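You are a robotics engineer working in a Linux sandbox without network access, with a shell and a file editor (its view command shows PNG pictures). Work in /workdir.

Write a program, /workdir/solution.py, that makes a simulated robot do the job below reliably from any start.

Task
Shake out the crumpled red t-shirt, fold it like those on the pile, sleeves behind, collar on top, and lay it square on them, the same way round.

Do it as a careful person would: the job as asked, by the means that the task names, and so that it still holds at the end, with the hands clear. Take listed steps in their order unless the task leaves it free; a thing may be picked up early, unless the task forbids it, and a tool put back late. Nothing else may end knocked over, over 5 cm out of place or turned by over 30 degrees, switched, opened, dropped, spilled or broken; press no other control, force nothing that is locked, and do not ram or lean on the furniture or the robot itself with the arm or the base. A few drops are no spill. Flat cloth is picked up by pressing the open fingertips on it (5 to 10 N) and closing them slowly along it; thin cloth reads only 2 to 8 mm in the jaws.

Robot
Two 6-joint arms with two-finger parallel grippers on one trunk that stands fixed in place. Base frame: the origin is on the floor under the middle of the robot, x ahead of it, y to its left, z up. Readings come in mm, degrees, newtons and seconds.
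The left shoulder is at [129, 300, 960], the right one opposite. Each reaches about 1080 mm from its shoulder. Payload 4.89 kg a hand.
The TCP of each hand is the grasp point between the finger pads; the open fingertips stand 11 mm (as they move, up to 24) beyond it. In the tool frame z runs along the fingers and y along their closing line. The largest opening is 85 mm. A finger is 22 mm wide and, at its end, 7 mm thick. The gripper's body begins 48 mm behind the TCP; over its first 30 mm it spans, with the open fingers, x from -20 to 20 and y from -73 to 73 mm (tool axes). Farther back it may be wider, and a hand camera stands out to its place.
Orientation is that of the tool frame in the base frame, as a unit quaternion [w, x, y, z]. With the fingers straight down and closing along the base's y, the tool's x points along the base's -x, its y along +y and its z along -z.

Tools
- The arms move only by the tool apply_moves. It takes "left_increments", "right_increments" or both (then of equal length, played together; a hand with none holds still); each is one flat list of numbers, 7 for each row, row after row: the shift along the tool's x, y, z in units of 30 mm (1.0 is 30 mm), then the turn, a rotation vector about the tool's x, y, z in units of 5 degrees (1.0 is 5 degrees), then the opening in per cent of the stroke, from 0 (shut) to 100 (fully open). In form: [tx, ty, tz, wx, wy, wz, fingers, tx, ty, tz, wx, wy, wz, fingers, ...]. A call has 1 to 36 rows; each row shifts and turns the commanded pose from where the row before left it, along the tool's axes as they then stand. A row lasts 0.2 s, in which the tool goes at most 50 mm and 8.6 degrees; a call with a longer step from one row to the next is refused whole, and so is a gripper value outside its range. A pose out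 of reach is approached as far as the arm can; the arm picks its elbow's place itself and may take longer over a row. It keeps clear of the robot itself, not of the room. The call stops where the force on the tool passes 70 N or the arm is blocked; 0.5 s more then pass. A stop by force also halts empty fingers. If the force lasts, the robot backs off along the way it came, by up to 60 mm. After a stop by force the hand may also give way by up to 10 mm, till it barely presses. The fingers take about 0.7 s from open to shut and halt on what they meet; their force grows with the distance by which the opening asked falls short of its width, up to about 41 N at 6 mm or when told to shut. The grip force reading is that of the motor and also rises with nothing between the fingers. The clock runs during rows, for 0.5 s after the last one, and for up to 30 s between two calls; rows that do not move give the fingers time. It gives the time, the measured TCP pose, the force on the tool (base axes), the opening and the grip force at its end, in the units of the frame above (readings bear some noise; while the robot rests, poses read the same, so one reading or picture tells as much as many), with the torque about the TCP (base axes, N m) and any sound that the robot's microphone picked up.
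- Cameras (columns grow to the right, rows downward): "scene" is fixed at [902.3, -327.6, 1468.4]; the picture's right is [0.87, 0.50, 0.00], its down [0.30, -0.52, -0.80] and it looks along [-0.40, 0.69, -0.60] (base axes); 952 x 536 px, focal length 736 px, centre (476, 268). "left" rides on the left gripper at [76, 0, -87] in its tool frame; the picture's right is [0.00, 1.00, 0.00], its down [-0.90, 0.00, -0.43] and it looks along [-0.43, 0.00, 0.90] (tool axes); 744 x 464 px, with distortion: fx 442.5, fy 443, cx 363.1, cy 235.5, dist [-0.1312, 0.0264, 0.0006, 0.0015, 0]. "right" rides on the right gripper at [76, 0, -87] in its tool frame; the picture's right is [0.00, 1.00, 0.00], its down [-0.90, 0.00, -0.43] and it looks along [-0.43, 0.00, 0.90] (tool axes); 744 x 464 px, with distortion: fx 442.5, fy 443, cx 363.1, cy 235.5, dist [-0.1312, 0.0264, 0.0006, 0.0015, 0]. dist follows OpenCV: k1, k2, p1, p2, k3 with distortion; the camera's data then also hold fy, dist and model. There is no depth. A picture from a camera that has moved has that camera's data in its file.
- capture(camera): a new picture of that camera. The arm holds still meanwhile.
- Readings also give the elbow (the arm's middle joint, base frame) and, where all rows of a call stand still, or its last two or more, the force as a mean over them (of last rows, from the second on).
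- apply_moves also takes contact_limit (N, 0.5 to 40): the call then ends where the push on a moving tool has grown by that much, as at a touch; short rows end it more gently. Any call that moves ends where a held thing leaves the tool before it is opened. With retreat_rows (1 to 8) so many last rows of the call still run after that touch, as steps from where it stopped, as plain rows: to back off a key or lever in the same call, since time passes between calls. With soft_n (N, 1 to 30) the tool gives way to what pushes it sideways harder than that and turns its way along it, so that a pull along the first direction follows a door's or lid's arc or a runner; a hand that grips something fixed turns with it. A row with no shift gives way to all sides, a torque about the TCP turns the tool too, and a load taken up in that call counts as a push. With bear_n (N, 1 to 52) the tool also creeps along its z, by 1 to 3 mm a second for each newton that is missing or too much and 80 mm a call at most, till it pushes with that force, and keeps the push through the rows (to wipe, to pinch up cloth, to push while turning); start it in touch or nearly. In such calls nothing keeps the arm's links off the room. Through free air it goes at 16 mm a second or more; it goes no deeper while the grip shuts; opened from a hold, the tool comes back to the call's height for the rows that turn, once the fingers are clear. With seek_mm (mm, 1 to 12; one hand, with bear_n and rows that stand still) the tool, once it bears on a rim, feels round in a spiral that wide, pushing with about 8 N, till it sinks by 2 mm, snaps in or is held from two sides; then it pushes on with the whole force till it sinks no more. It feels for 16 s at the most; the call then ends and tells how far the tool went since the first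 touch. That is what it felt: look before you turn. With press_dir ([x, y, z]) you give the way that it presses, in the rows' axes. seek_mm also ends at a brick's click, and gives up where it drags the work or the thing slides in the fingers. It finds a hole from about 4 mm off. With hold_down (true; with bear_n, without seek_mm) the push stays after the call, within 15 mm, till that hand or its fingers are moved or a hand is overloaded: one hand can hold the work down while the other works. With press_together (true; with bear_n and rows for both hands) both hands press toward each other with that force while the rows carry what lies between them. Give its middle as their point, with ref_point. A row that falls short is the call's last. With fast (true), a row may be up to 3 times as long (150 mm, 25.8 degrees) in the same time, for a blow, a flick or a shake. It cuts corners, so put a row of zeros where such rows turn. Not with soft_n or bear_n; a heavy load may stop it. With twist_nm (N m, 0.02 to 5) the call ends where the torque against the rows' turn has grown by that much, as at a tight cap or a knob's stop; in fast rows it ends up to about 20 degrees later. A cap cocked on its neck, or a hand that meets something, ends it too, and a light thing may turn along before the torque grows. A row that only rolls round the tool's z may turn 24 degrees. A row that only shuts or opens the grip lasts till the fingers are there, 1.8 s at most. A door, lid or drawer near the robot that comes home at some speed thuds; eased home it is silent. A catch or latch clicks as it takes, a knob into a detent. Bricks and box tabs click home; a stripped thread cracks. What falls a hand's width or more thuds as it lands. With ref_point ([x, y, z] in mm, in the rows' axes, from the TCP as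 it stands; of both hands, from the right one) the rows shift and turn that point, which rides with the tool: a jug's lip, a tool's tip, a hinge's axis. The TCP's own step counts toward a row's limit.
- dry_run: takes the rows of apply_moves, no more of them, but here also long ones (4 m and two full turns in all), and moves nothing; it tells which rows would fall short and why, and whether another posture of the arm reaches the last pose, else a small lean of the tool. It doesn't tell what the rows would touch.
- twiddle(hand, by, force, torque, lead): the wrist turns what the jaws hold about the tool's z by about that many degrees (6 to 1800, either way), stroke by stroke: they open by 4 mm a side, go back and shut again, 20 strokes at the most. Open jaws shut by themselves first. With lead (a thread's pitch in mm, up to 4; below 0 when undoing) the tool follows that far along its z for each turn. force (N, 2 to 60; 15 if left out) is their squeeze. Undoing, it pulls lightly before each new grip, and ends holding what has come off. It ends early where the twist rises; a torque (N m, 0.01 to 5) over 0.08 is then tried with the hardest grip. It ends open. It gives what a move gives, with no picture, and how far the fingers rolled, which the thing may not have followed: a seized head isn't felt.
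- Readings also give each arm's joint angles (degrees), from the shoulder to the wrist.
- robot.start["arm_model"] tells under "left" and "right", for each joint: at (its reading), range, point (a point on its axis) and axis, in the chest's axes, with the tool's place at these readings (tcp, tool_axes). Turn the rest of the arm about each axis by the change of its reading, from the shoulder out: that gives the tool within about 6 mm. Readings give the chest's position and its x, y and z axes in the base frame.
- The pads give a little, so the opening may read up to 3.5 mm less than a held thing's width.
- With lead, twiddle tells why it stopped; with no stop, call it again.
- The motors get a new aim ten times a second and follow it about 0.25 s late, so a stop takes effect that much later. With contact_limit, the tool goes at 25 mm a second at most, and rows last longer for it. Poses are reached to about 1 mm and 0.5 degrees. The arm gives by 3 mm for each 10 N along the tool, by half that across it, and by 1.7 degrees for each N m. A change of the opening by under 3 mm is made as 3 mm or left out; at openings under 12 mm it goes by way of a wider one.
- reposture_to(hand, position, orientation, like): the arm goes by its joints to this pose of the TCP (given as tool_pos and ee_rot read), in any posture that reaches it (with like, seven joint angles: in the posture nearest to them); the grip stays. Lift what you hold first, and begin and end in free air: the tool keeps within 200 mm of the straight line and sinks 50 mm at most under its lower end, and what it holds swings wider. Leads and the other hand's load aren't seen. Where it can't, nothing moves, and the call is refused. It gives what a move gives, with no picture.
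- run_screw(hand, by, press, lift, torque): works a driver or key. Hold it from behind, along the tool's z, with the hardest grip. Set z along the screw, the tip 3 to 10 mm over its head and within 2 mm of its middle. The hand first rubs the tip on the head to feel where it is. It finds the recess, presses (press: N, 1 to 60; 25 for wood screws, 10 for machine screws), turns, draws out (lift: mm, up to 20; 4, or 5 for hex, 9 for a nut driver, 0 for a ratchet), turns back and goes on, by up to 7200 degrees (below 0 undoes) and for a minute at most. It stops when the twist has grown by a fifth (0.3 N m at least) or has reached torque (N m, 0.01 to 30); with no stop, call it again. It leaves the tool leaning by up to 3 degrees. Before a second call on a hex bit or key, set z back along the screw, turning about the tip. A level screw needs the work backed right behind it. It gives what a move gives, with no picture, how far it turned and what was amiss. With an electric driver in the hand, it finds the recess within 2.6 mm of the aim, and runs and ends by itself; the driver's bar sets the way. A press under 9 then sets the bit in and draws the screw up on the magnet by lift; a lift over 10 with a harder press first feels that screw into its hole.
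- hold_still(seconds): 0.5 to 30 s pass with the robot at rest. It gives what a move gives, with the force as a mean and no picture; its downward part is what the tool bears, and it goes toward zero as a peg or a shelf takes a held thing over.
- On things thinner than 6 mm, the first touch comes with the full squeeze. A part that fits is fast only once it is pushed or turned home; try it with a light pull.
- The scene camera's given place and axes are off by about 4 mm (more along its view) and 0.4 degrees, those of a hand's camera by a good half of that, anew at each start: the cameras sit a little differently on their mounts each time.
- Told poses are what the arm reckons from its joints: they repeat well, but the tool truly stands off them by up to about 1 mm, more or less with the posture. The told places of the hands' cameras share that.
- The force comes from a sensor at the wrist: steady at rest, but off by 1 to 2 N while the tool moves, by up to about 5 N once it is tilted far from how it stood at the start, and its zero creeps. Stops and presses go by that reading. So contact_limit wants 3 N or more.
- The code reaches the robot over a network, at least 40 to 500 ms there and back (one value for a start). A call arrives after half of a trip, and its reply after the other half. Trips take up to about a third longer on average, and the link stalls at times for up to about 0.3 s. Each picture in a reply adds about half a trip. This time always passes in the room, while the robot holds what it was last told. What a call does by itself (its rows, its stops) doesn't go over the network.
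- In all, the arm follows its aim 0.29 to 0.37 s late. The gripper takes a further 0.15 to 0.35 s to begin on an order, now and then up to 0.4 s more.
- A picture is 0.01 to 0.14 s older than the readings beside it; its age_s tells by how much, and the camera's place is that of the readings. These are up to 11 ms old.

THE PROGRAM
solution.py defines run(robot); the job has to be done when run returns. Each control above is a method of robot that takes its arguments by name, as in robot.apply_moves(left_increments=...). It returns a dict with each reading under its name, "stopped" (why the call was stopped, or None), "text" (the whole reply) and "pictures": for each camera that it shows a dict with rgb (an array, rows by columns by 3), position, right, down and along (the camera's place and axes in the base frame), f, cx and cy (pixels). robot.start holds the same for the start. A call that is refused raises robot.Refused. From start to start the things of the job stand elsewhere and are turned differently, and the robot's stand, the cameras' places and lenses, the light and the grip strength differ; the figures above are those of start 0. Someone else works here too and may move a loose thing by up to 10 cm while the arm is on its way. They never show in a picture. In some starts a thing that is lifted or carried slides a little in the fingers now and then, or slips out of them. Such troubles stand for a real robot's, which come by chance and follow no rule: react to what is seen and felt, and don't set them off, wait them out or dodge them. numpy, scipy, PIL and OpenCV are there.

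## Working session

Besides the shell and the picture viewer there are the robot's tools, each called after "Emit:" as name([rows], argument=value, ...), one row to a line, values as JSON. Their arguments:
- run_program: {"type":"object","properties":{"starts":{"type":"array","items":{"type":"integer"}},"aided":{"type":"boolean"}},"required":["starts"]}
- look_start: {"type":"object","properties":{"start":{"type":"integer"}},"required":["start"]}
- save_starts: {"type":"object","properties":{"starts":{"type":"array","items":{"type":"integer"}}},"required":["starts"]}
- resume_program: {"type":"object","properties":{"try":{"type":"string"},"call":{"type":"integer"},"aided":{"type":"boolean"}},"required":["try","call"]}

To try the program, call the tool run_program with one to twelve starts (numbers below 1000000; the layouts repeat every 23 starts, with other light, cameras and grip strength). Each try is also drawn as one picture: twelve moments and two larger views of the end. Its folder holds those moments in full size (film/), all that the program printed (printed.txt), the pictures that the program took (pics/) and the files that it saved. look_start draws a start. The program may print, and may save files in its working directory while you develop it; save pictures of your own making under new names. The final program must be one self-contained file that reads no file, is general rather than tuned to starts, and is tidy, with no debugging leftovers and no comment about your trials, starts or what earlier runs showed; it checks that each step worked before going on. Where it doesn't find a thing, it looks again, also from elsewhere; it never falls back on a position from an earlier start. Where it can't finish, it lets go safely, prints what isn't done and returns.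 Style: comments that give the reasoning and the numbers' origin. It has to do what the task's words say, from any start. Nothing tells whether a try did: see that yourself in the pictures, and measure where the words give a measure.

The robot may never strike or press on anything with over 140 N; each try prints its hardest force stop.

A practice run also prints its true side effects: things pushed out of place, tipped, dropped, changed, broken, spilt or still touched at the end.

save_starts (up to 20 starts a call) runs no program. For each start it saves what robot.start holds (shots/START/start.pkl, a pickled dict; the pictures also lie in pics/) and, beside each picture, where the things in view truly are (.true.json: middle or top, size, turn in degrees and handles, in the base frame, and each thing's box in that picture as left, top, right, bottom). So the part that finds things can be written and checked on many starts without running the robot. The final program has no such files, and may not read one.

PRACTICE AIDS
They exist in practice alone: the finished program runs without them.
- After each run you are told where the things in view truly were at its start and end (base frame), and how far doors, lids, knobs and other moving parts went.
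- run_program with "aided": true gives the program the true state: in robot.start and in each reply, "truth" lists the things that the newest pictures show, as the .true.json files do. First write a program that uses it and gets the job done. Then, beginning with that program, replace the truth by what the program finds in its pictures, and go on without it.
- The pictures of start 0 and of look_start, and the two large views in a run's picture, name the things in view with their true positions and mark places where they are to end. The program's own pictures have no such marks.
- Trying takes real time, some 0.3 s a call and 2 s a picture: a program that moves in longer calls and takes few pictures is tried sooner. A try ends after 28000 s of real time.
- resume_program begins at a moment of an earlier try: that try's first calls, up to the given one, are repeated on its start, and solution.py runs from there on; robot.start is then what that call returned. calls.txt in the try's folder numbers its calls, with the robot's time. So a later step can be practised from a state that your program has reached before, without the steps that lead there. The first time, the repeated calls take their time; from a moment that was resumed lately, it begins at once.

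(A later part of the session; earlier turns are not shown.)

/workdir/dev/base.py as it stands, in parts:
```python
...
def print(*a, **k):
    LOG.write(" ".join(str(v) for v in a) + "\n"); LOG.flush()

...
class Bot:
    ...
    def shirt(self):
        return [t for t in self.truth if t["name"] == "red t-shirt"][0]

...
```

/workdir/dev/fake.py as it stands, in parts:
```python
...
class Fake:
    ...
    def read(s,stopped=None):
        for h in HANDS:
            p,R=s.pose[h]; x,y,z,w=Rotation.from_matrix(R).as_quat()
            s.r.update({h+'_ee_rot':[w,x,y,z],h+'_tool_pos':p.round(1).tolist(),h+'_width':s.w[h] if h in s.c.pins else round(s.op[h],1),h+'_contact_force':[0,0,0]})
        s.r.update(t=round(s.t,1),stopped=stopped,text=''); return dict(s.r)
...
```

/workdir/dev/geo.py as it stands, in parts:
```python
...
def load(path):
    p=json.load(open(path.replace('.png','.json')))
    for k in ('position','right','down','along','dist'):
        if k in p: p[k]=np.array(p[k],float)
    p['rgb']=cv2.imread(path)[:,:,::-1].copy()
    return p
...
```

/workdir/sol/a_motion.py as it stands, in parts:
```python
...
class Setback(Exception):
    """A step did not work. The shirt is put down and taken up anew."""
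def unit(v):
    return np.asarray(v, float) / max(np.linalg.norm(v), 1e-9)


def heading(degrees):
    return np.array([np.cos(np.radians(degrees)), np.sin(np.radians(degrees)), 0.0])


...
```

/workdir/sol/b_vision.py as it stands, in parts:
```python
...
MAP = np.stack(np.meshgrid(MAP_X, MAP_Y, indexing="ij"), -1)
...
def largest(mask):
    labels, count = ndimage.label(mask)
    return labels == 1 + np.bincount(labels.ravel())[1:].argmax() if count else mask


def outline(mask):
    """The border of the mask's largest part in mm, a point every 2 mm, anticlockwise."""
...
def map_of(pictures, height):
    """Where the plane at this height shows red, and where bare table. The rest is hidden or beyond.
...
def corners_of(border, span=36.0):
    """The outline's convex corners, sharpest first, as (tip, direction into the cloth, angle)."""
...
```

View /workdir/out/a.png

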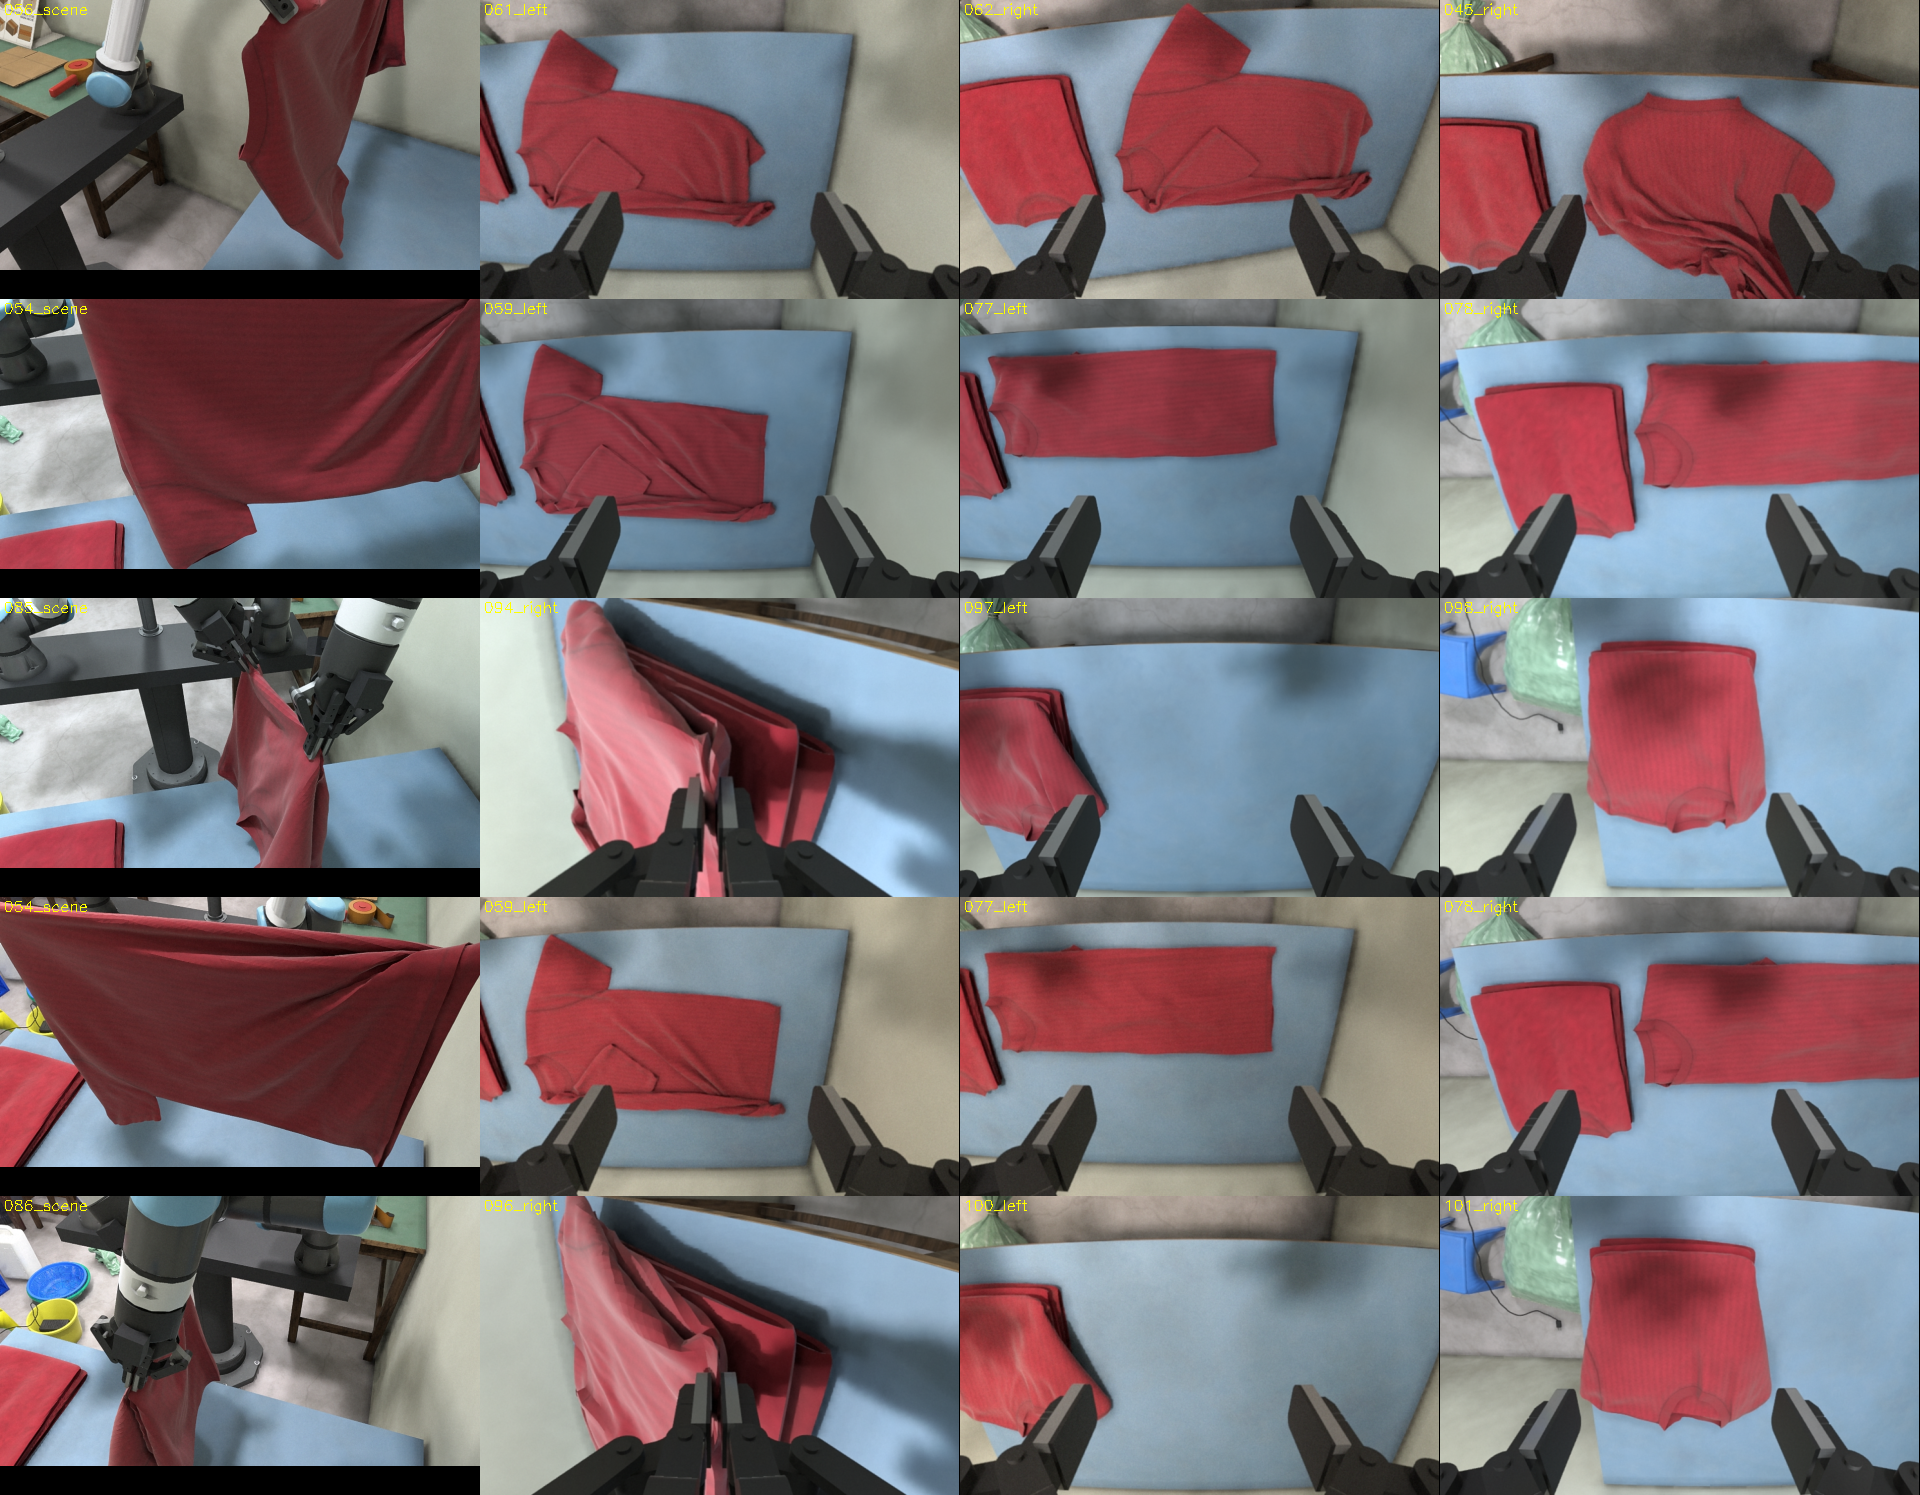

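```bash
cd /workdir && cat dev/fake.py dev/ff.sh; cat dev/o.py dev/geo.py | head -80; nproc
```

```text
"""Offline stand-in: kinematic arms, one-layer projective-dynamics cloth without self-collision, crude renderer."""
import numpy as np, cv2, json, pickle, sys, os, time
import scipy.sparse as sp
from scipy.spatial import Delaunay
from scipy.spatial.transform import Rotation
ROOT=os.path.dirname(os.path.dirname(os.path.abspath(__file__)))
sys.path.insert(0,ROOT+'/dev'); import geo
M={}; exec(open(ROOT+'/sol/a_motion.py').read(),M)
HANDS=('left','right')
HALF=np.array(json.load(open(ROOT+'/dev/half.json')),float)   # (across, up) from hem middle round to the back of the neck
def mesh(h=24):
    poly=np.vstack([HALF,(HALF*[-1,1])[-2:0:-1]])
    B=[]
    for a,b in zip(poly,np.roll(poly,-1,0)):
        n=max(1,round(np.linalg.norm(b-a)/h)); B+=[a+(b-a)*k/n for k in range(n)]
    P=poly.astype(np.float32)
    I=[(x+(h/2 if j%2 else 0),y) for j,y in enumerate(np.arange(0,760,h*.866)) for x in np.arange(-20*h,20*h,h)]
    I=[p for p in I if cv2.pointPolygonTest(P,(float(p[0]),float(p[1])),True)>h*.55]
    U=np.array(B+I); T=Delaunay(U).simplices
    T=np.array([t for t in T if cv2.pointPolygonTest(P,tuple(map(float,U[t].mean(0))),True)>1])
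    return U,T
class Cloth:
    h=0.00666
    def __init__(s):
        s.U,s.T=mesh(); n=s.n=len(s.U)
        ed={}
        for t in s.T:
            for k in range(3): ed.setdefault(tuple(sorted((t[k],t[(k+1)%3]))),[]).append(t[(k+2)%3])
        E=np.array(list(ed)); m=len(E)
        s.C=sp.csr_matrix((np.tile([1.,-1.],m),E.ravel(),np.arange(0,2*m+1,2)),(m,n)); s.Ct=s.C.T.tocsr()
        s.L=np.linalg.norm(s.C@s.U,axis=1); s.k=45.
        rows=[]
        K=np.zeros((n,n))
        for (a,b),o in ed.items():
            if len(o)==2:
                ix=[a,b,*o]; w=np.linalg.svd(np.c_[s.U[ix]-s.U[a],np.ones(4)].T)[2][-1]
                K[np.ix_(ix,ix)]+=np.outer(w,w)*0.12
        s.K=K+s.k*(s.Ct@s.C).toarray(); s.Ks=sp.csr_matrix(s.K)
        s.X=np.c_[s.U,np.zeros(n)]; s.V=np.zeros((n,3)); s.pins={}; s.factor(); s.xi=np.zeros((n,3))
    def factor(s):
        s.pw=np.zeros(s.n)
        for ix,_ in s.pins.values(): s.pw[ix]=2000
        s.Ai=np.linalg.inv(np.eye(s.n)+s.K+np.diag(s.pw)).astype(np.float32)
    def step(s,targets,ground):
        h=s.h; X=s.X
        v=(s.V+[0,0,-9810*h])*(1-h*1.5)*h
        Pn=np.zeros_like(X)
        for k,(ix,_) in s.pins.items(): Pn[ix]=targets[k]-X[ix]
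        gap=X[:,2]-ground(X); c=(gap<12)&(gap>-45)&(s.pw==0); gp=np.maximum(gap[c],-2)
        b0=v-s.Ks@X+s.pw[:,None]*Pn; d=v.copy(); d[c,2]=np.maximum(d[c,2],-gp)
        xi=s.xi; xi[~c]=0
        for it in range(10):
            e=s.C@(X+d); l=np.sqrt((e*e).sum(1)+1e-9); e*=(s.k*np.where(l>s.L,s.L,l+.04*(s.L-l))/l)[:,None]
            b=b0+s.Ct@e
            d=(s.Ai@(b+xi).astype(np.float32)).astype(float)
            if c.any():
                q=xi[c]; dc=d[c]
                q[:,2]=np.maximum(0,q[:,2]-1.6*(dc[:,2]+gp))
                q[:,:2]-=2.0*dc[:,:2]; t=np.sqrt((q[:,:2]**2).sum(1))+1e-9
                q[:,:2]*=np.minimum(1,2.5*q[:,2]/t)[:,None]; xi[c]=q
        s.X=X+d; s.V=d/h
class Fake:
    class Refused(Exception): pass
    def __init__(s,i,out,aided=True,slip=0,seed=0,mirror=False,shove=False):
        s.out=out; os.makedirs(out,exist_ok=True); s.rng=np.random.default_rng(seed*1000+i); s.slip=slip; s.aided=aided; s.shove=shove
        for f in os.listdir(out): os.remove(out+'/'+f)
        s.start=pickle.load(open(f'{ROOT}/shots/{i}/start.pkl','rb'))
        th={}
        for c in ('left','right','scene'):
            for t in json.load(open(f'{ROOT}/shots/{i}/pics/000_{c}.true.json'))['things']: th[t['name'],t['centre'][2]>760]=t
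        s.pile=np.array(th.get(('folded red t-shirt',True),{'centre':[851,-333 if i in(14,15,17,20) else -233,769]})['centre'],float); sh=[t for k,t in th.items() if k[0]=='red t-shirt'][0]
        s.ty=(s.pile[1]-167,s.pile[1]+1033); s.r={k:v for k,v in s.start.items() if k not in('pictures','arm_model')}; s.t=0; s.n=0
        s.pose={}; s.op={}
        for h in HANDS:
            w,x,y,z=s.r[h+'_ee_rot']; s.pose[h]=(np.array(s.r[h+'_tool_pos'],float),Rotation.from_quat([x,y,z,w]).as_matrix()); s.op[h]=85.
        s.cam={k:dict(v) for k,v in s.start['pictures'].items()}; s.rel={}; s.rays={}
        for k,p in s.cam.items():
            for a in('position','right','down','along'): p[a]=np.array(p[a],float)
            A=np.array([p['right'],p['down'],p['along']]).T
            H,W=p['rgb'].shape[:2]; uv=np.stack(np.meshgrid(np.arange(W),np.arange(H)),-1).astype(float)
            if 'dist' in p: p['dist']=np.array(p['dist'],float)
            s.rays[k]=(geo.rays(p,uv)@A).astype(np.float32)
            if k in HANDS: q,R=s.pose[k]; s.rel[k]=(R.T@(p['position']-q),R.T@A)
        c=s.c=Cloth(); s.w={h:0 for h in HANDS}
        # heap: the flat shirt wound round its middle, with the hem corner left flat
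        A=np.array(sh['own_corners'][0][:2]); cen=np.array(sh['centre'][:2]); bis=np.arctan2(*(cen-A)[::-1])+np.radians(51)
        sg=-1 if mirror else 1
        u=(c.U-[sg*HALF[1,0],0])*[-sg,1]; a=(u[:,0]+u[:,1])/2**.5; b=(u[:,0]-u[:,1])/2**.5*sg
        tri=lambda x,lo,hi:hi-np.abs((x-lo)%(2*(hi-lo))-(hi-lo))
        r=np.hypot(a,b); q=np.c_[np.where(a<190,a,tri(a,60,190)),tri(b,-190,70)]
        q[:,1]=np.where(a>70,q[:,1],b); dd=q-[125,-60]; rr=np.linalg.norm(dd,axis=1); q=np.where(((rr>105)&(r>75))[:,None],[125,-60]+dd*(105/np.maximum(rr,1))[:,None],q)
        Rz=np.array([[np.cos(bis),-np.sin(bis)],[np.sin(bis),np.cos(bis)]])
        c.X=np.c_[A+(q-[10,0])@Rz.T,742+np.clip(r-80,0,None)*.08]; s.sleep=True; s.warn=set()
        s.corner=[np.linalg.norm(c.U-p,axis=1).argmin() for p in ([sg*HALF[1,0],0],[-sg*HALF[1,0],0],[-sg*400,600],[sg*400,600],HALF[-1])]
        if aided: s.start['truth']=s.truth()
    def ideal(s,stage,mid):
        c=s.c; u,v=c.U.T; c.V[:]=0; z=np.full(c.n,742.)
        tip=s.pose['left'][0]+24*s.pose['left'][1][:,2]
        if stage==1:
            d=np.array([-.572,.821]); n=np.array([.821,.572]); q=c.U-[215,15]
            c.X=np.c_[tip[0]-np.where(q@n<0,-q@n*.75,q@n*.3),tip[1]-q@d*.9,z]
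        if stage==2:
            x=640+672-v; c.X=np.c_[np.minimum(x,1000),mid+u*.93,z+np.maximum(x-1000,0)*np.clip((u+228)/456,0,1)]
        if stage==3: c.X=np.c_[np.minimum(890+u,1060),mid+325-v,z]
        if stage==4: c.X=np.c_[773+np.where(abs(u)>143,np.sign(u)*286-u,u),mid+325-v,z+3*(abs(u)<143)]
        s.frozen=True
    def truth(s):
        P=s.c.X[s.corner].round().tolist()
        return [dict(name='red t-shirt',centre=s.c.X.mean(0).round().tolist(),own_corners=P[:4],neck=P[4],lies_open=0),dict(name='folded red t-shirt',centre=s.pile.tolist(),yaw=-90,size=[286,372,20])]
    def ground(s,X):
        g=np.where((X[:,0]>590)&(X[:,1]>s.ty[0]),742.,0)
        return np.where((abs(X[:,0]-s.pile[0]+8)<178)&(abs(X[:,1]-s.pile[1])<143),781.,g)
    def sim(s,new,dt):
        c=s.c; n=max(1,round(dt/c.h)); old=dict(s.pose); s.t+=dt
        for k in range(n):
            if s.sleep and not c.pins or getattr(s,'frozen',0): break
            f=(k+1)/n; tg={}
            for h,(ix,loc) in c.pins.items():
                (p,R),(p2,R2)=old[h],new.get(h,old[h]); tg[h]=(p+loc@R.T)*(1-f)+(p2+loc@R2.T)*f
            c.step(tg,s.ground)
        s.sleep=not c.pins and (s.sleep or np.percentile(abs(c.V),98)<15)
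        s.pose.update(new)
    def jaws(s,h,op):
        c=s.c; p,R=s.pose[h]; was=s.op[h]; s.op[h]=op
        if op<s.__dict__.setdefault('top',{}).get(h,85)-1e-6 and op>0.5: return
        if op>0.5:
            s.top[h]=op
            if h in c.pins and op>8: del c.pins[h]; c.factor(); s.sleep=False
        elif was>0.5:
            o=s.top.get(h,85); s.top[h]=0; l=(c.X-p)@R
            onsurf=p[2]+24*R[2,2]<s.ground((p+24*R[:,2])[None])[0]+12
            m=(abs(l[:,0])<(18 if onsurf else 16))&(abs(l[:,1])<max(o/2,16))&(l[:,2]>-45)&(l[:,2]<(45 if onsurf else 30))
            ix=np.flatnonzero(m)
            if not onsurf and len(ix): ix=ix[np.linalg.norm(c.U[ix]-c.U[ix[c.U[ix,0].argmin()]],axis=1)<70]
            if len(ix):
                loc=l[ix].copy(); loc[:,2]=np.minimum(loc[:,2],24)-(np.maximum(o/2-abs(loc[:,1]),0) if onsurf else 0); loc[:,1]=0
                c.pins[h]=(ix,loc); c.factor(); s.frozen=False
                from scipy.cluster.hierarchy import fclusterdata
                s.w[h]=(4 if onsurf else 2.5)*(fclusterdata(c.U[ix],60,'distance').max() if len(ix)>1 else 1)
    def check(s,h):
        p,R=s.pose[h]; j,sl,b=M['arm_state'](h,p+24*R[:,2],R[None]); j=np.degrees(j[0]); b=b[0]; r=M['BALL_RADII']
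        o=HANDS[h=='left']; p2,R2=s.pose[o]; b2=M['arm_state'](o,p2+24*R2[:,2],R2[None])[2][0]
        gap=(np.linalg.norm(b[:,None]-b2,axis=-1)-r[:,None]-r).min()
        for k,v in dict(reach=sl[0]<-1,roll=abs(j[5])>175,sing=abs(j[4])>72,wall=(b[:,1]+r).max()>s.ty[1],arms=gap<10,low=(b[:-2,2]-r[:-2]-s.ground(b[:-2])).min()<-2,tip=p[2]+24*R[2,2]<s.ground((p+24*R[:,2])[None])[0]-7).items():
            if v and (s.n,h,k) not in s.warn: s.warn.add((s.n,h,k)); sys.stderr.write(f'  WARN call {s.n} {h} {k} {(p+24*R[:,2]).round()} j={j.round()} slack={sl[0]:.0f} gap={gap:.0f}\n')
    def read(s,stopped=None):
        for h in HANDS:
            p,R=s.pose[h]; x,y,z,w=Rotation.from_matrix(R).as_quat()
            s.r.update({h+'_ee_rot':[w,x,y,z],h+'_tool_pos':p.round(1).tolist(),h+'_width':s.w[h] if h in s.c.pins else round(s.op[h],1),h+'_contact_force':[0,0,0]})
        s.r.update(t=round(s.t,1),stopped=stopped,text=''); return dict(s.r)
    def apply_moves(s,fast=False,contact_limit=None,bear_n=None,press_dir=None,**k):
        s.n+=1; rows={h:np.reshape(k[h+'_increments'],(-1,7)) for h in HANDS if h+'_increments' in k}
        n=len(next(iter(rows.values()))); assert all(len(r)==n for r in rows.values()) and 1<=n<=36
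        for r in rows.values():
            if (np.linalg.norm(r[:,:3],axis=1)*30>(150 if fast else 50)).any() or (np.linalg.norm(r[:,3:6],axis=1)*5>(25.8 if fast else 8.6)).any() or (r[:,6]<0).any() or (r[:,6]>100).any(): raise s.Refused('row too long')
        stop=None
        for j in range(n):
            new={}
            for h,r in rows.items():
                p,R=s.pose[h]; new[h]=(p+R@r[j,:3]*30,R@Rotation.from_rotvec(r[j,3:6]*5,degrees=True).as_matrix())
            s.sim(new,0.2)
            for h,r in rows.items(): s.jaws(h,r[j,6]*.85); s.check(h)
            for h in list(s.c.pins):
                if s.slip and s.pose[h][0][2]>850 and s.rng.random()<s.slip: del s.c.pins[h]; s.c.factor(); s.sleep=False; stop='slipped'; sys.stderr.write(f'  SLIP {h} call {s.n}\n')
            if contact_limit:
                for h in rows:
                    p,R=s.pose[h]; tp=p+24*R[:,2]
                    if tp[2]-11*abs(R[2,0])<s.ground(tp[None])[0]+1.5: stop='touch'
                if len(s.c.pins)==2 and len(rows)==2:
                    (a,la),(b,lb)=s.c.pins['left'],s.c.pins['right']
                    if (np.linalg.norm(s.c.X[a][:,None]-s.c.X[b],axis=-1)-np.linalg.norm(s.c.U[a][:,None]-s.c.U[b],axis=-1)).max()>4: stop='touch'
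            if stop: break
        s.sim({},0.8); s.snap()
        return s.read(stop)
    def hold_still(s,seconds): s.n+=1; s.sim({},seconds+.3); return s.read()
    def snap(s):
        al=np.array([-.55,.25,-.5]); al/=np.linalg.norm(al); ri=np.cross(al,[0,0,1.]); ri/=np.linalg.norm(ri)
        p=dict(position=np.array([780,100,1050])-al*1900,along=al,right=ri,down=np.cross(al,ri),f=560,cx=230,cy=190)
        im=np.full((380,460,3),200,np.uint8)
        cv2.fillConvexPoly(im,geo.project(p,[[590,s.ty[0],740],[1290,s.ty[0],740],[1290,s.ty[1],740],[590,s.ty[1],740]]).astype(np.int32),(110,150,190))
        s.draw(im,p,True); cv2.putText(im,f'{s.n} t={s.t:.0f}',(3,14),0,.5,(0,0,0),1); geo.save(f'{s.out}/v{s.n:03d}.png',im)
    def draw(s,im,p,arms,skip=None):
        def poly(P,col):
            uv=geo.project(p,P)
            if (uv>-5000).all() and (abs(uv)<5000).all(): cv2.fillPoly(im,[(uv*16).astype(np.int32)],col,cv2.LINE_AA,4)
        top=[(-178,143)]+[(y-HALF[:,1].max()+174,x) for x,y in HALF if x<=143 and y>300]
        top=top[:1]+[(np.interp(143,HALF[::-1][:5,0],HALF[::-1][:5,1])-HALF[:,1].max()+174,143)]+top[1:]; top+=[(a,-b) for a,b in top[::-1]]
        for z in (742,760,779): poly([[s.pile[0]-5+a,s.pile[1]+b,z] for a,b in top],(190,55,65) if z==779 else (150,40,50))
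        X=s.c.X; T=s.c.T; nr=np.cross(X[T[:,1]]-X[T[:,0]],X[T[:,2]]-X[T[:,0]]); nr/=np.linalg.norm(nr,axis=1)[:,None]+1e-9
        cen=X[T].mean(1); items=[]; uv=geo.project(p,X); uc=s.c.U[T].mean(1)
        dist=np.linalg.norm(cen-p['position'],axis=1)-np.where(cen[:,2]<800,uc[:,1]*.03,0); sh=.7+.3*abs(nr[:,2])
        front=((p['position']-cen)*nr).sum(1)>0; neck=np.hypot(uc[:,0],uc[:,1]-HALF[:,1].max())<85
        for k in range(len(T)):
            if (abs(uv[T[k]])<4000).all(): items.append((dist[k],0,(uv[T[k]]*16).astype(np.int32),tuple(float(v)*sh[k]*(.7 if front[k] and neck[k] else 1) for v in (195,55,68))))
        for h in HANDS:
            q,R=s.pose[h]; b=M['arm_state'](h,q+24*R[:,2],R[None])[2][0]; r=M['BALL_RADII']
            L=list(zip(b[:-2],r[:-2]*.9)) if h!=skip else []
            o=s.op[h]/2+5
            L+=[(q+R@[0,sg*(o+max(0,-z-15)*.5),z],9) for sg in(-1,1) for z in np.arange(-45,16 if o<40 else 6,5)]
            for c,rad in L:
                d=(c-p['position'])@p['along']; u=geo.project(p,c)
                if d>20 and (abs(u)<4000).all(): items.append((np.linalg.norm(c-p['position']),1,(tuple(int(v) for v in u),int(rad*p['f']/d)),(60,60,60) if h=='left' else (90,90,90)))
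        for d,kind,g,col in sorted(items,key=lambda i:-i[0]):
            if kind: cv2.circle(im,g[0],g[1],col,-1)
            else: cv2.fillConvexPoly(im,g,col,cv2.LINE_8,4)
    def capture(s,camera):
        s.n+=1; s.sim({},.45); p=dict(s.cam[camera])
        if camera in HANDS:
            q,R=s.pose[camera]; o,A=s.rel[camera]; p['position']=q+R@o; p['right'],p['down'],p['along']=(R@A).T
        d=s.rays[camera]@np.array([p['right'],p['down'],p['along']],np.float32); t=(740-p['position'][2])/np.minimum(d[...,2],-1e-6)
        x=p['position'][0]+t*d[...,0]; y=p['position'][1]+t*d[...,1]
        im=np.full(d.shape[:2]+(3,),(170,172,160),np.uint8); im[(x>590)&(x<1290)&(y>s.ty[0])&(y<s.ty[1])]=(110,150,185)
        s.draw(im,p,True,camera); p['rgb']=im; geo.save(f'{s.out}/{s.n:03d}_{camera}.png',im)
        json.dump({k:(v.tolist() if hasattr(v,'tolist') else v) for k,v in p.items() if k!='rgb'},open(f'{s.out}/{s.n:03d}_{camera}.json','w'))
        r=dict(stopped=None,text='',pictures={camera:p})
        if s.aided: r['truth']=s.truth()
        return r
if __name__=='__main__':
    opts=dict(a.split('=') for a in sys.argv[1:] if '=' in a); opts={k:eval(v) for k,v in opts.items()}
    src=open(ROOT+'/solution.py').read()
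    for i in [a for a in sys.argv[1:] if '=' not in a]:
        t=time.time(); out=f'{ROOT}/out/f{i}'; f=Fake(int(i),out,**opts); os.chdir(out); G={}; exec(compile(src,'solution.py','exec'),G); G['run'](f)
        X=f.c.X; print(f'start {i}: t={f.t:.0f} real={time.time()-t:.0f} x {np.percentile(X[:,0]-f.pile[0],[0,100]).round()} y {np.percentile(X[:,1]-f.pile[1],[0,100]).round()} neck {(X[f.corner[4]]-f.pile).round()}',flush=True)
#!/bin/bash
# usage: ff.sh "starts" options...
S=$1; shift
echo $S | tr ' ' '\n' | xargs -P2 -I{} sh -c "OPENBLAS_NUM_THREADS=1 python3 dev/fake.py {} $* > out/f{}.txt 2>&1"
for s in $S; do echo "== $s"; cat out/f$s.txt; grep -v "^\[\|pic \|^{" out/f$s/log.txt | cut -c1-260; done
import sys; sys.path.insert(0,'dev'); import geo, numpy as np, cv2
# usage: o.py out res cols  file:x0:x1:y0:y1[:z] ...
out,res,cols=sys.argv[1],float(sys.argv[2]),int(sys.argv[3]); ims=[]
for a in sys.argv[4:]:
    f,*n=a.split(':'); n=list(map(float,n)); z=n[4] if len(n)>4 else 743
    im=geo.ortho(geo.load(f),z,n[1],n[0],n[3],n[2],res).astype(float)
    im=np.clip((im-20)*1.35,0,255).astype(np.uint8)
    im=np.ascontiguousarray(im)
    for x in range(400,1400,50):
        r=int((n[1]-x)/res)
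        if 0<=r<im.shape[0]:
            im[r,::8]=(255,255,0)
            if x%100==0: cv2.putText(im,str(x),(0,r-2),0,0.4,(255,255,0),1)
    for y in range(-700,1000,50):
        c=int((n[3]-y)/res)
        if 0<=c<im.shape[1]:
            im[::8,c]=(255,255,0)
            if y%100==0: cv2.putText(im,str(y),(c+1,10),0,0.4,(255,255,0),1)
    cv2.putText(im,f.split('/')[1][4:]+' '+f.split('/')[-1][:-4],(40,im.shape[0]-6),0,0.45,(0,255,255),1)
    ims.append(im)
H=max(i.shape[0] for i in ims); W=max(i.shape[1] for i in ims)
ims=[np.pad(i,((0,H-i.shape[0]),(0,W-i.shape[1]+4),(0,0))) for i in ims]
while len(ims)%cols: ims.append(np.zeros_like(ims[0]))
geo.save(out,np.vstack([np.hstack(ims[i:i+cols]) for i in range(0,len(ims),cols)]))
import numpy as np, cv2, json, pickle
def load(path):
    p=json.load(open(path.replace('.png','.json')))
    for k in ('position','right','down','along','dist'):
        if k in p: p[k]=np.array(p[k],float)
    p['rgb']=cv2.imread(path)[:,:,::-1].copy()
    return p
def project(p,P):
    P=np.asarray(P,float)
    d=P-p['position']
    z=d@p['along']; zz=np.where(z>1e-3,z,1e-3)
    x=d@p['right']/zz; y=d@p['down']/zz
    ok=(z>1)
    if 'dist' in p:
        k1,k2,p1,p2,k3=p['dist']; r2=x*x+y*y
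        ok&=r2<1.6
        s=1+k1*r2+k2*r2*r2+k3*r2**3
        x,y=x*s+2*p1*x*y+p2*(r2+2*x*x), y*s+p1*(r2+2*y*y)+2*p2*x*y
    u=p['cx']+p['f']*x; v=p['cy']+p.get('fy',p['f'])*y
    return np.stack([np.where(ok,u,-1e4),np.where(ok,v,-1e4)],-1)
def rays(p,uv):
    uv=np.asarray(uv,float); sh=uv.shape[:-1]
    K=np.array([[p['f'],0,p['cx']],[0,p.get('fy',p['f']),p['cy']],[0,0,1.]])
    n=cv2.undistortPointsIter(uv.reshape(-1,1,2),K,p.get('dist',np.zeros(5)),None,None,(3,30,1e-6)).reshape(*sh,2)
    d=n[...,:1]*p['right']+n[...,1:]*p['down']+p['along']
    return d/np.linalg.norm(d,axis=-1,keepdims=True)
def onplane(p,uv,z):
    d=rays(p,uv); t=(z-p['position'][2])/d[...,2]
    return p['position']+d*t[...,None]
def ortho(p,z,x0=1400,x1=450,y0=950,y1=-550,res=1.5):
    xs=np.arange(x0,x1,-res); ys=np.arange(y0,y1,-res)
    X,Y=np.meshgrid(xs,ys,indexing='ij')
    uv=project(p,np.stack([X,Y,np.full_like(X,z)],-1)).astype(np.float32)
    return cv2.remap(p['rgb'],uv[...,0],uv[...,1],cv2.INTER_LINEAR)
def grid(im,x0=1400,y0=950,res=1.5,step=100):
    im=np.ascontiguousarray(im)
    for x in range(0,2000,step):
        r=int((x0-x)/res)
        if 0<=r<im.shape[0]:
            im[r,::4]=(255,255,0); cv2.putText(im,str(x),(0,r-2),0,0.4,(255,255,0),1)
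    for y in range(-1000,1500,step):
        c=int((y0-y)/res)
        if 0<=c<im.shape[1]:
            im[::4,c]=(255,255,0); cv2.putText(im,str(y),(c+1,10),0,0.4,(255,255,0),1)
    return im
def save(n,im): cv2.imwrite(n,np.ascontiguousarray(im[:,:,::-1]))
2
```

```bash
cd /workdir && cat dev/half.json; python3 dev/o.py out/a.png 1.0 3 runs/012_start0/pics/045_right.png:540:1000:-150:500 runs/012_start1/pics/043_right.png:540:1000:-150:500 runs/012_start3/pics/043_right.png:540:1000:-150:500 runs/013_start8/pics/070_right.png:560:1060:-520:130:747 runs/013_start8/pics/070_right.png:560:1060:-520:130:779 runs/012_start1/pics/003_right.png:560:1060:-520:130:779
```

```text
[[0,0],[224,0],[228,405],[277,386],[357,508],[192,613],[85,650],[72,672],[40,665],[0,662]]
```

View /workdir/out/a.png

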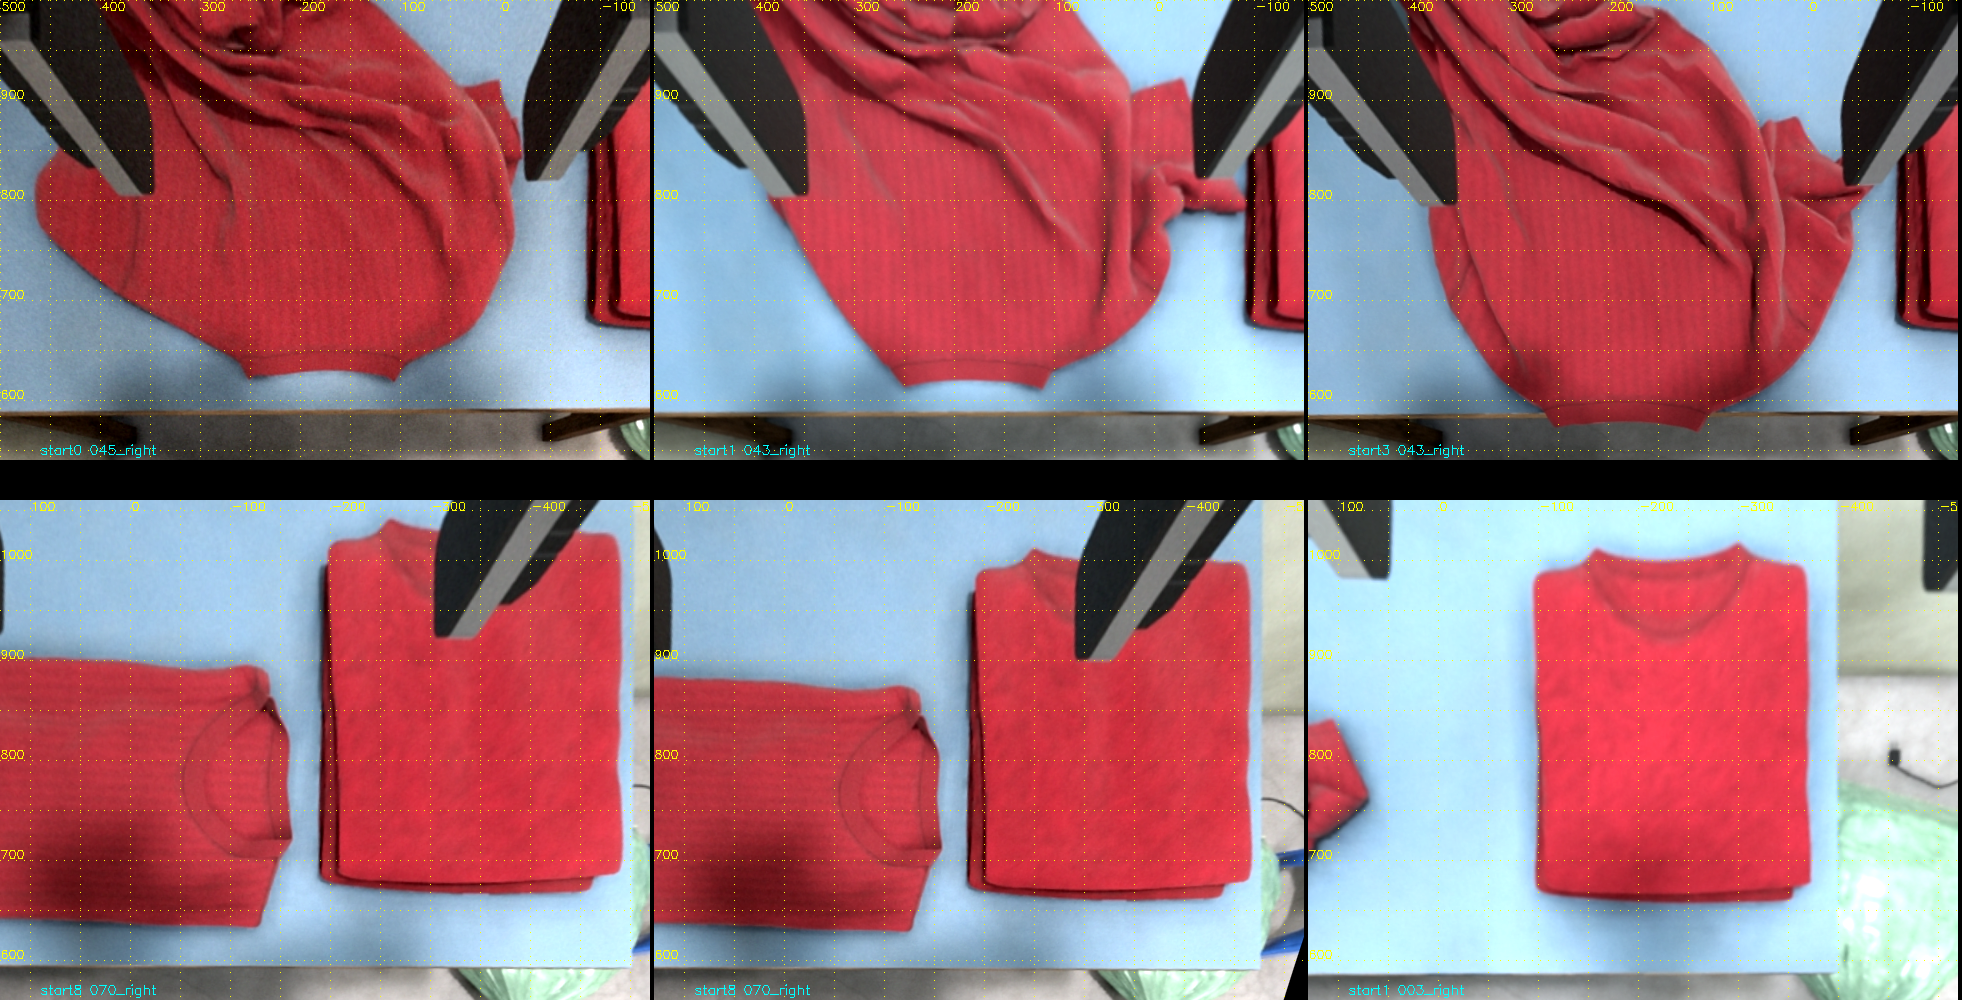

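```bash
cd /workdir && for r in runs/009_* runs/011_*; do echo $r $(grep -B1 "^neck" $r/log.txt | head -2 | cut -c1-120) ; ls $r/pics | grep png | tr '\n' ' '; echo; done
```

```text
runs/009_start0
000_left.png 000_right.png 000_scene.png 002_left.png 003_right.png 010_right.png 013_right.png 020_scene.png 026_right.png 035_scene.png 040_left.png 042_right.png 044_left.png 052_scene.png 056_left.png 057_right.png 058_scene.png 063_left.png 064_right.png 065_scene.png 066_left.png 067_right.png 
runs/009_start1
000_left.png 000_right.png 000_scene.png 002_left.png 003_right.png 011_right.png 014_right.png 021_scene.png 026_right.png 036_scene.png 042_left.png 043_right.png 045_left.png 052_scene.png 056_left.png 057_right.png 058_scene.png 063_left.png 064_right.png 070_scene.png 072_scene.png 074_scene.png 077_left.png 078_right.png 079_scene.png 
runs/009_start20
000_left.png 000_right.png 000_scene.png 002_left.png 003_right.png 010_right.png 013_right.png 020_scene.png 026_right.png 036_scene.png 042_left.png 043_right.png 045_left.png 046_scene.png 047_left.png 048_right.png 
runs/009_start3
000_left.png 000_right.png 000_scene.png 002_left.png 003_right.png 011_right.png 013_right.png 020_scene.png 025_right.png 035_scene.png 041_left.png 042_right.png 044_left.png 052_scene.png 056_left.png 057_right.png 058_scene.png 063_left.png 064_right.png 069_scene.png 071_scene.png 073_scene.png 076_left.png 077_right.png 078_scene.png 
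runs/009_start7
000_left.png 000_right.png 000_scene.png 002_left.png 003_right.png 010_right.png 012_right.png 019_scene.png 025_right.png 034_scene.png 040_left.png 041_right.png 043_left.png 048_scene.png 049_left.png 050_right.png 
runs/009_start8
000_left.png 000_right.png 000_scene.png 002_left.png 003_right.png 010_right.png 013_right.png 020_scene.png 025_right.png 031_scene.png 032_left.png 033_right.png 
runs/011_start0 25 pic right [[1027,399,1087],[950,226,763],[775,-35,754],[818,351,741]] [632,221,742] 0.39 1113.0 [[796,-65,749],[102 neck [649,205] [632,221,742] edge [654,318] [88,-47,0]
000_left.png 000_right.png 000_scene.png 002_left.png 003_right.png 021_right.png 035_right.png 045_scene.png 051_left.png 052_right.png 053_scene.png 054_left.png 055_right.png 
runs/011_start1
000_left.png 000_right.png 000_scene.png 002_left.png 003_right.png 020_right.png 026_scene.png 027_left.png 028_right.png 
runs/011_start20 25 pic right [[1027,284,1086],[910,120,748],[787,-149,755],[831,257,743]] [628,71,742] 0.43 1107.0 [[8180e+02,-1780e+0 neck [644,73] [628,71,742] edge [651,185] [89,-45,0]
000_left.png 000_right.png 000_scene.png 002_left.png 003_right.png 020_right.png 034_right.png 043_scene.png 048_left.png 049_right.png 050_scene.png 051_left.png 052_right.png 
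runs/011_start3 25 pic right [[1025,380,1089],[913,281,784],[814,-28,768],[847,390,741]] [684,168,742] 0.37 1109.0 [[856,-59,760],[102 neck [705,178] [684,168,742] edge [711,290] [92,-39,0]
000_left.png 000_right.png 000_scene.png 002_left.png 003_right.png 022_right.png 036_right.png 046_scene.png 052_left.png 053_right.png 054_scene.png 055_left.png 056_right.png 
runs/011_start7 25 pic right [[1026,394,1095],[989,232,766],[834,0,785],[843,397,741]] [657,195,743] 0.36 1112.0 [[834,0,785],[1026,39 neck [683,198] [657,195,743] edge [715,345] [83,-56,0]
000_left.png 000_right.png 000_scene.png 002_left.png 003_right.png 022_right.png 035_right.png 045_scene.png 050_left.png 052_right.png 058_scene.png 063_left.png 064_right.png 069_scene.png 072_scene.png 074_scene.png 076_scene.png 079_left.png 080_right.png 081_scene.png 
runs/011_start8 25 pic right [[1028,301,1092],[983,157,778],[821,-158,743],[818,284,741]] [618,96,743] 0.43 1113.0 [[805,-173,753],[10 neck [637,73] [618,96,743] edge [633,172] [76,-65,0]
000_left.png 000_right.png 000_scene.png 002_left.png 003_right.png 020_right.png 034_right.png 043_scene.png 048_left.png 049_right.png 054_scene.png 055_left.png 056_right.png 
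```

```bash
cd /workdir && cat > dev/collar.py <<'EOF'
# The shirt's top edge as (across from its middle, back from the collar's tips), measured on the flat shirt.
TOP_EDGE = np.array([(0, 10), (40, 7), (72, 0), (85, 22), (139, 39), (192, 59), (357, 164)], float)


def left_of(direction):
    return np.array([-direction[1], direction[0]])


def find_collar(border, expected):
    """The middle between the collar's tips, the way it points, and the misfit in mm."""
    across = np.arange(-92.0, 93.0, 4.0)
    back = np.interp(abs(across), *TOP_EDGE.T)
    tips = [tip for tip, inward, angle in corners_of(border, 14.0)]
    nearest = spatial.cKDTree(border)

    def misfit(pose):
        up = heading(pose[2])[:2]
        return nearest.query(pose[:2] + np.outer(across, left_of(up)) - np.outer(back, up))[0]

    fits = []
    for a in tips:
        for b in tips:
            up = left_of(unit(b - a))
            if 120 < np.linalg.norm(b - a) < 170 and up @ expected > 0.7:
                pose = np.r_[(a + b) / 2, np.degrees(np.arctan2(up[1], up[0]))]
                fits.append((misfit(pose).mean(), pose))
    if not fits:
        raise Setback("the collar does not show")
    error, pose = min(fits, key=lambda fit: fit[0])
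    return pose[:2], heading(pose[2])[:2], error
EOF
cat > dev/t_collar.py <<'EOF'
import sys; sys.path.insert(0,'dev'); import geo, numpy as np
for f in ('sol/a_motion.py','sol/b_vision.py','dev/collar.py'): exec(open(f).read())
L=[('011_start0/pics/035',-233),('011_start20/pics/034',-333),('011_start3/pics/036',-233),('011_start7/pics/035',-133),('011_start8/pics/034',-333),('012_start0/pics/045',-233),('012_start1/pics/043',-233),('012_start3/pics/043',-233)]
for f,py in L:
    p=geo.load(f'runs/{f}_right.png'); red,bare=map_of([p],743)
    b=outline(largest(red&(MAP[...,1]>py+158)&(MAP[...,0]>570)))
    try: c,up,e=find_collar(b,[-1,0])
    except Setback as x: print(f,x); continue
    t=spatial.cKDTree(b); U=np.array([100,120,140,160,180,200,220.])
    print(f,c.round(),(up*100).round(),round(e,1),*[t.query(c+np.outer(s*U,left_of(up))-np.outer(np.interp(U,*TOP_EDGE.T),up))[0].round() for s in(1,-1)])
for f in ('012_start0/pics/003','012_start1/pics/003','012_start3/pics/003','011_start7/pics/003','011_start8/pics/003','011_start20/pics/003'):
    p=geo.load(f'runs/{f}_right.png'); red,bare=map_of([p],775)
    b=outline(largest(red&(MAP[...,1]<(20 if '7' in f[4:11] else -80))))
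    try: print(f,*[np.round(v,2) for v in find_collar(b,[1,0])])
    except Setback as x: print(f,x)
EOF
python3 dev/t_collar.py; python3 dev/o.py out/a.png 1.3 3 runs/011_start0/pics/035_right.png:540:1000:-150:550 runs/011_start20/pics/034_right.png:540:1000:-250:450 runs/011_start3/pics/036_right.png:540:1000:-150:550 runs/011_start7/pics/035_right.png:540:1000:-150:550 runs/011_start8/pics/034_right.png:540:1000:-250:450
```

```text
011_start0/pics/035 [627. 221.] [-100.    8.] 2.6 [ 2.  2.  7. 13. 19. 24. 29.] [ 7.  4.  1. 10. 22. 34. 48.]
011_start20/pics/034 [619.  71.] [-100.    1.] 3.8 [ 1.  5. 11. 18. 26. 33. 41.] [ 2.  1.  5.  9. 12. 15. 18.]
011_start3/pics/036 [681. 166.] [-100.   -3.] 4.8 [ 1.  5. 12. 20. 31. 44. 53.] [3. 1. 3. 5. 6. 7. 7.]
011_start7/pics/035 [986. 136.] [-83.  56.] 6.8 [ 31.  43.  53.  65.  80.  99. 121.] [34. 40. 43. 53. 67. 80. 88.]
011_start8/pics/034 [616.  96.] [-99.  10.] 1.9 [ 2.  2.  6. 11. 16. 21. 26.] [ 1.  4.  9. 14. 22. 27. 31.]
012_start0/pics/045 [623. 179.] [-100.    2.] 2.1 [ 3.  1.  5. 12. 25. 38. 52.] [ 2.  2.  6.  9. 10. 11. 11.]
012_start1/pics/043 [616. 181.] [-100.    1.] 2.5 [ 1.  1.  6. 12. 20. 29. 41.] [ 4. 14. 26. 37. 49. 60. 70.]
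012_start3/pics/043 [574. 182.] [-100.    2.] 3.0 [ 3.  1.  4. 10. 19. 29. 38.] [ 0.  6. 14. 25. 37. 48. 58.]
012_start0/pics/003 [1014.87 -225.12] [1.   0.04] 3.43
012_start1/pics/003 [1014.11 -229.36] [1.   0.04] 3.37
012_start3/pics/003 [1016.81 -226.73] [1.   0.04] 3.55
011_start7/pics/003 [1020.62 -126.75] [1.   0.04] 3.49
011_start8/pics/003 [1018.28 -327.07] [1.   0.04] 3.09
011_start20/pics/003 [1008.61 -327.05] [1.   0.04] 3.35
```

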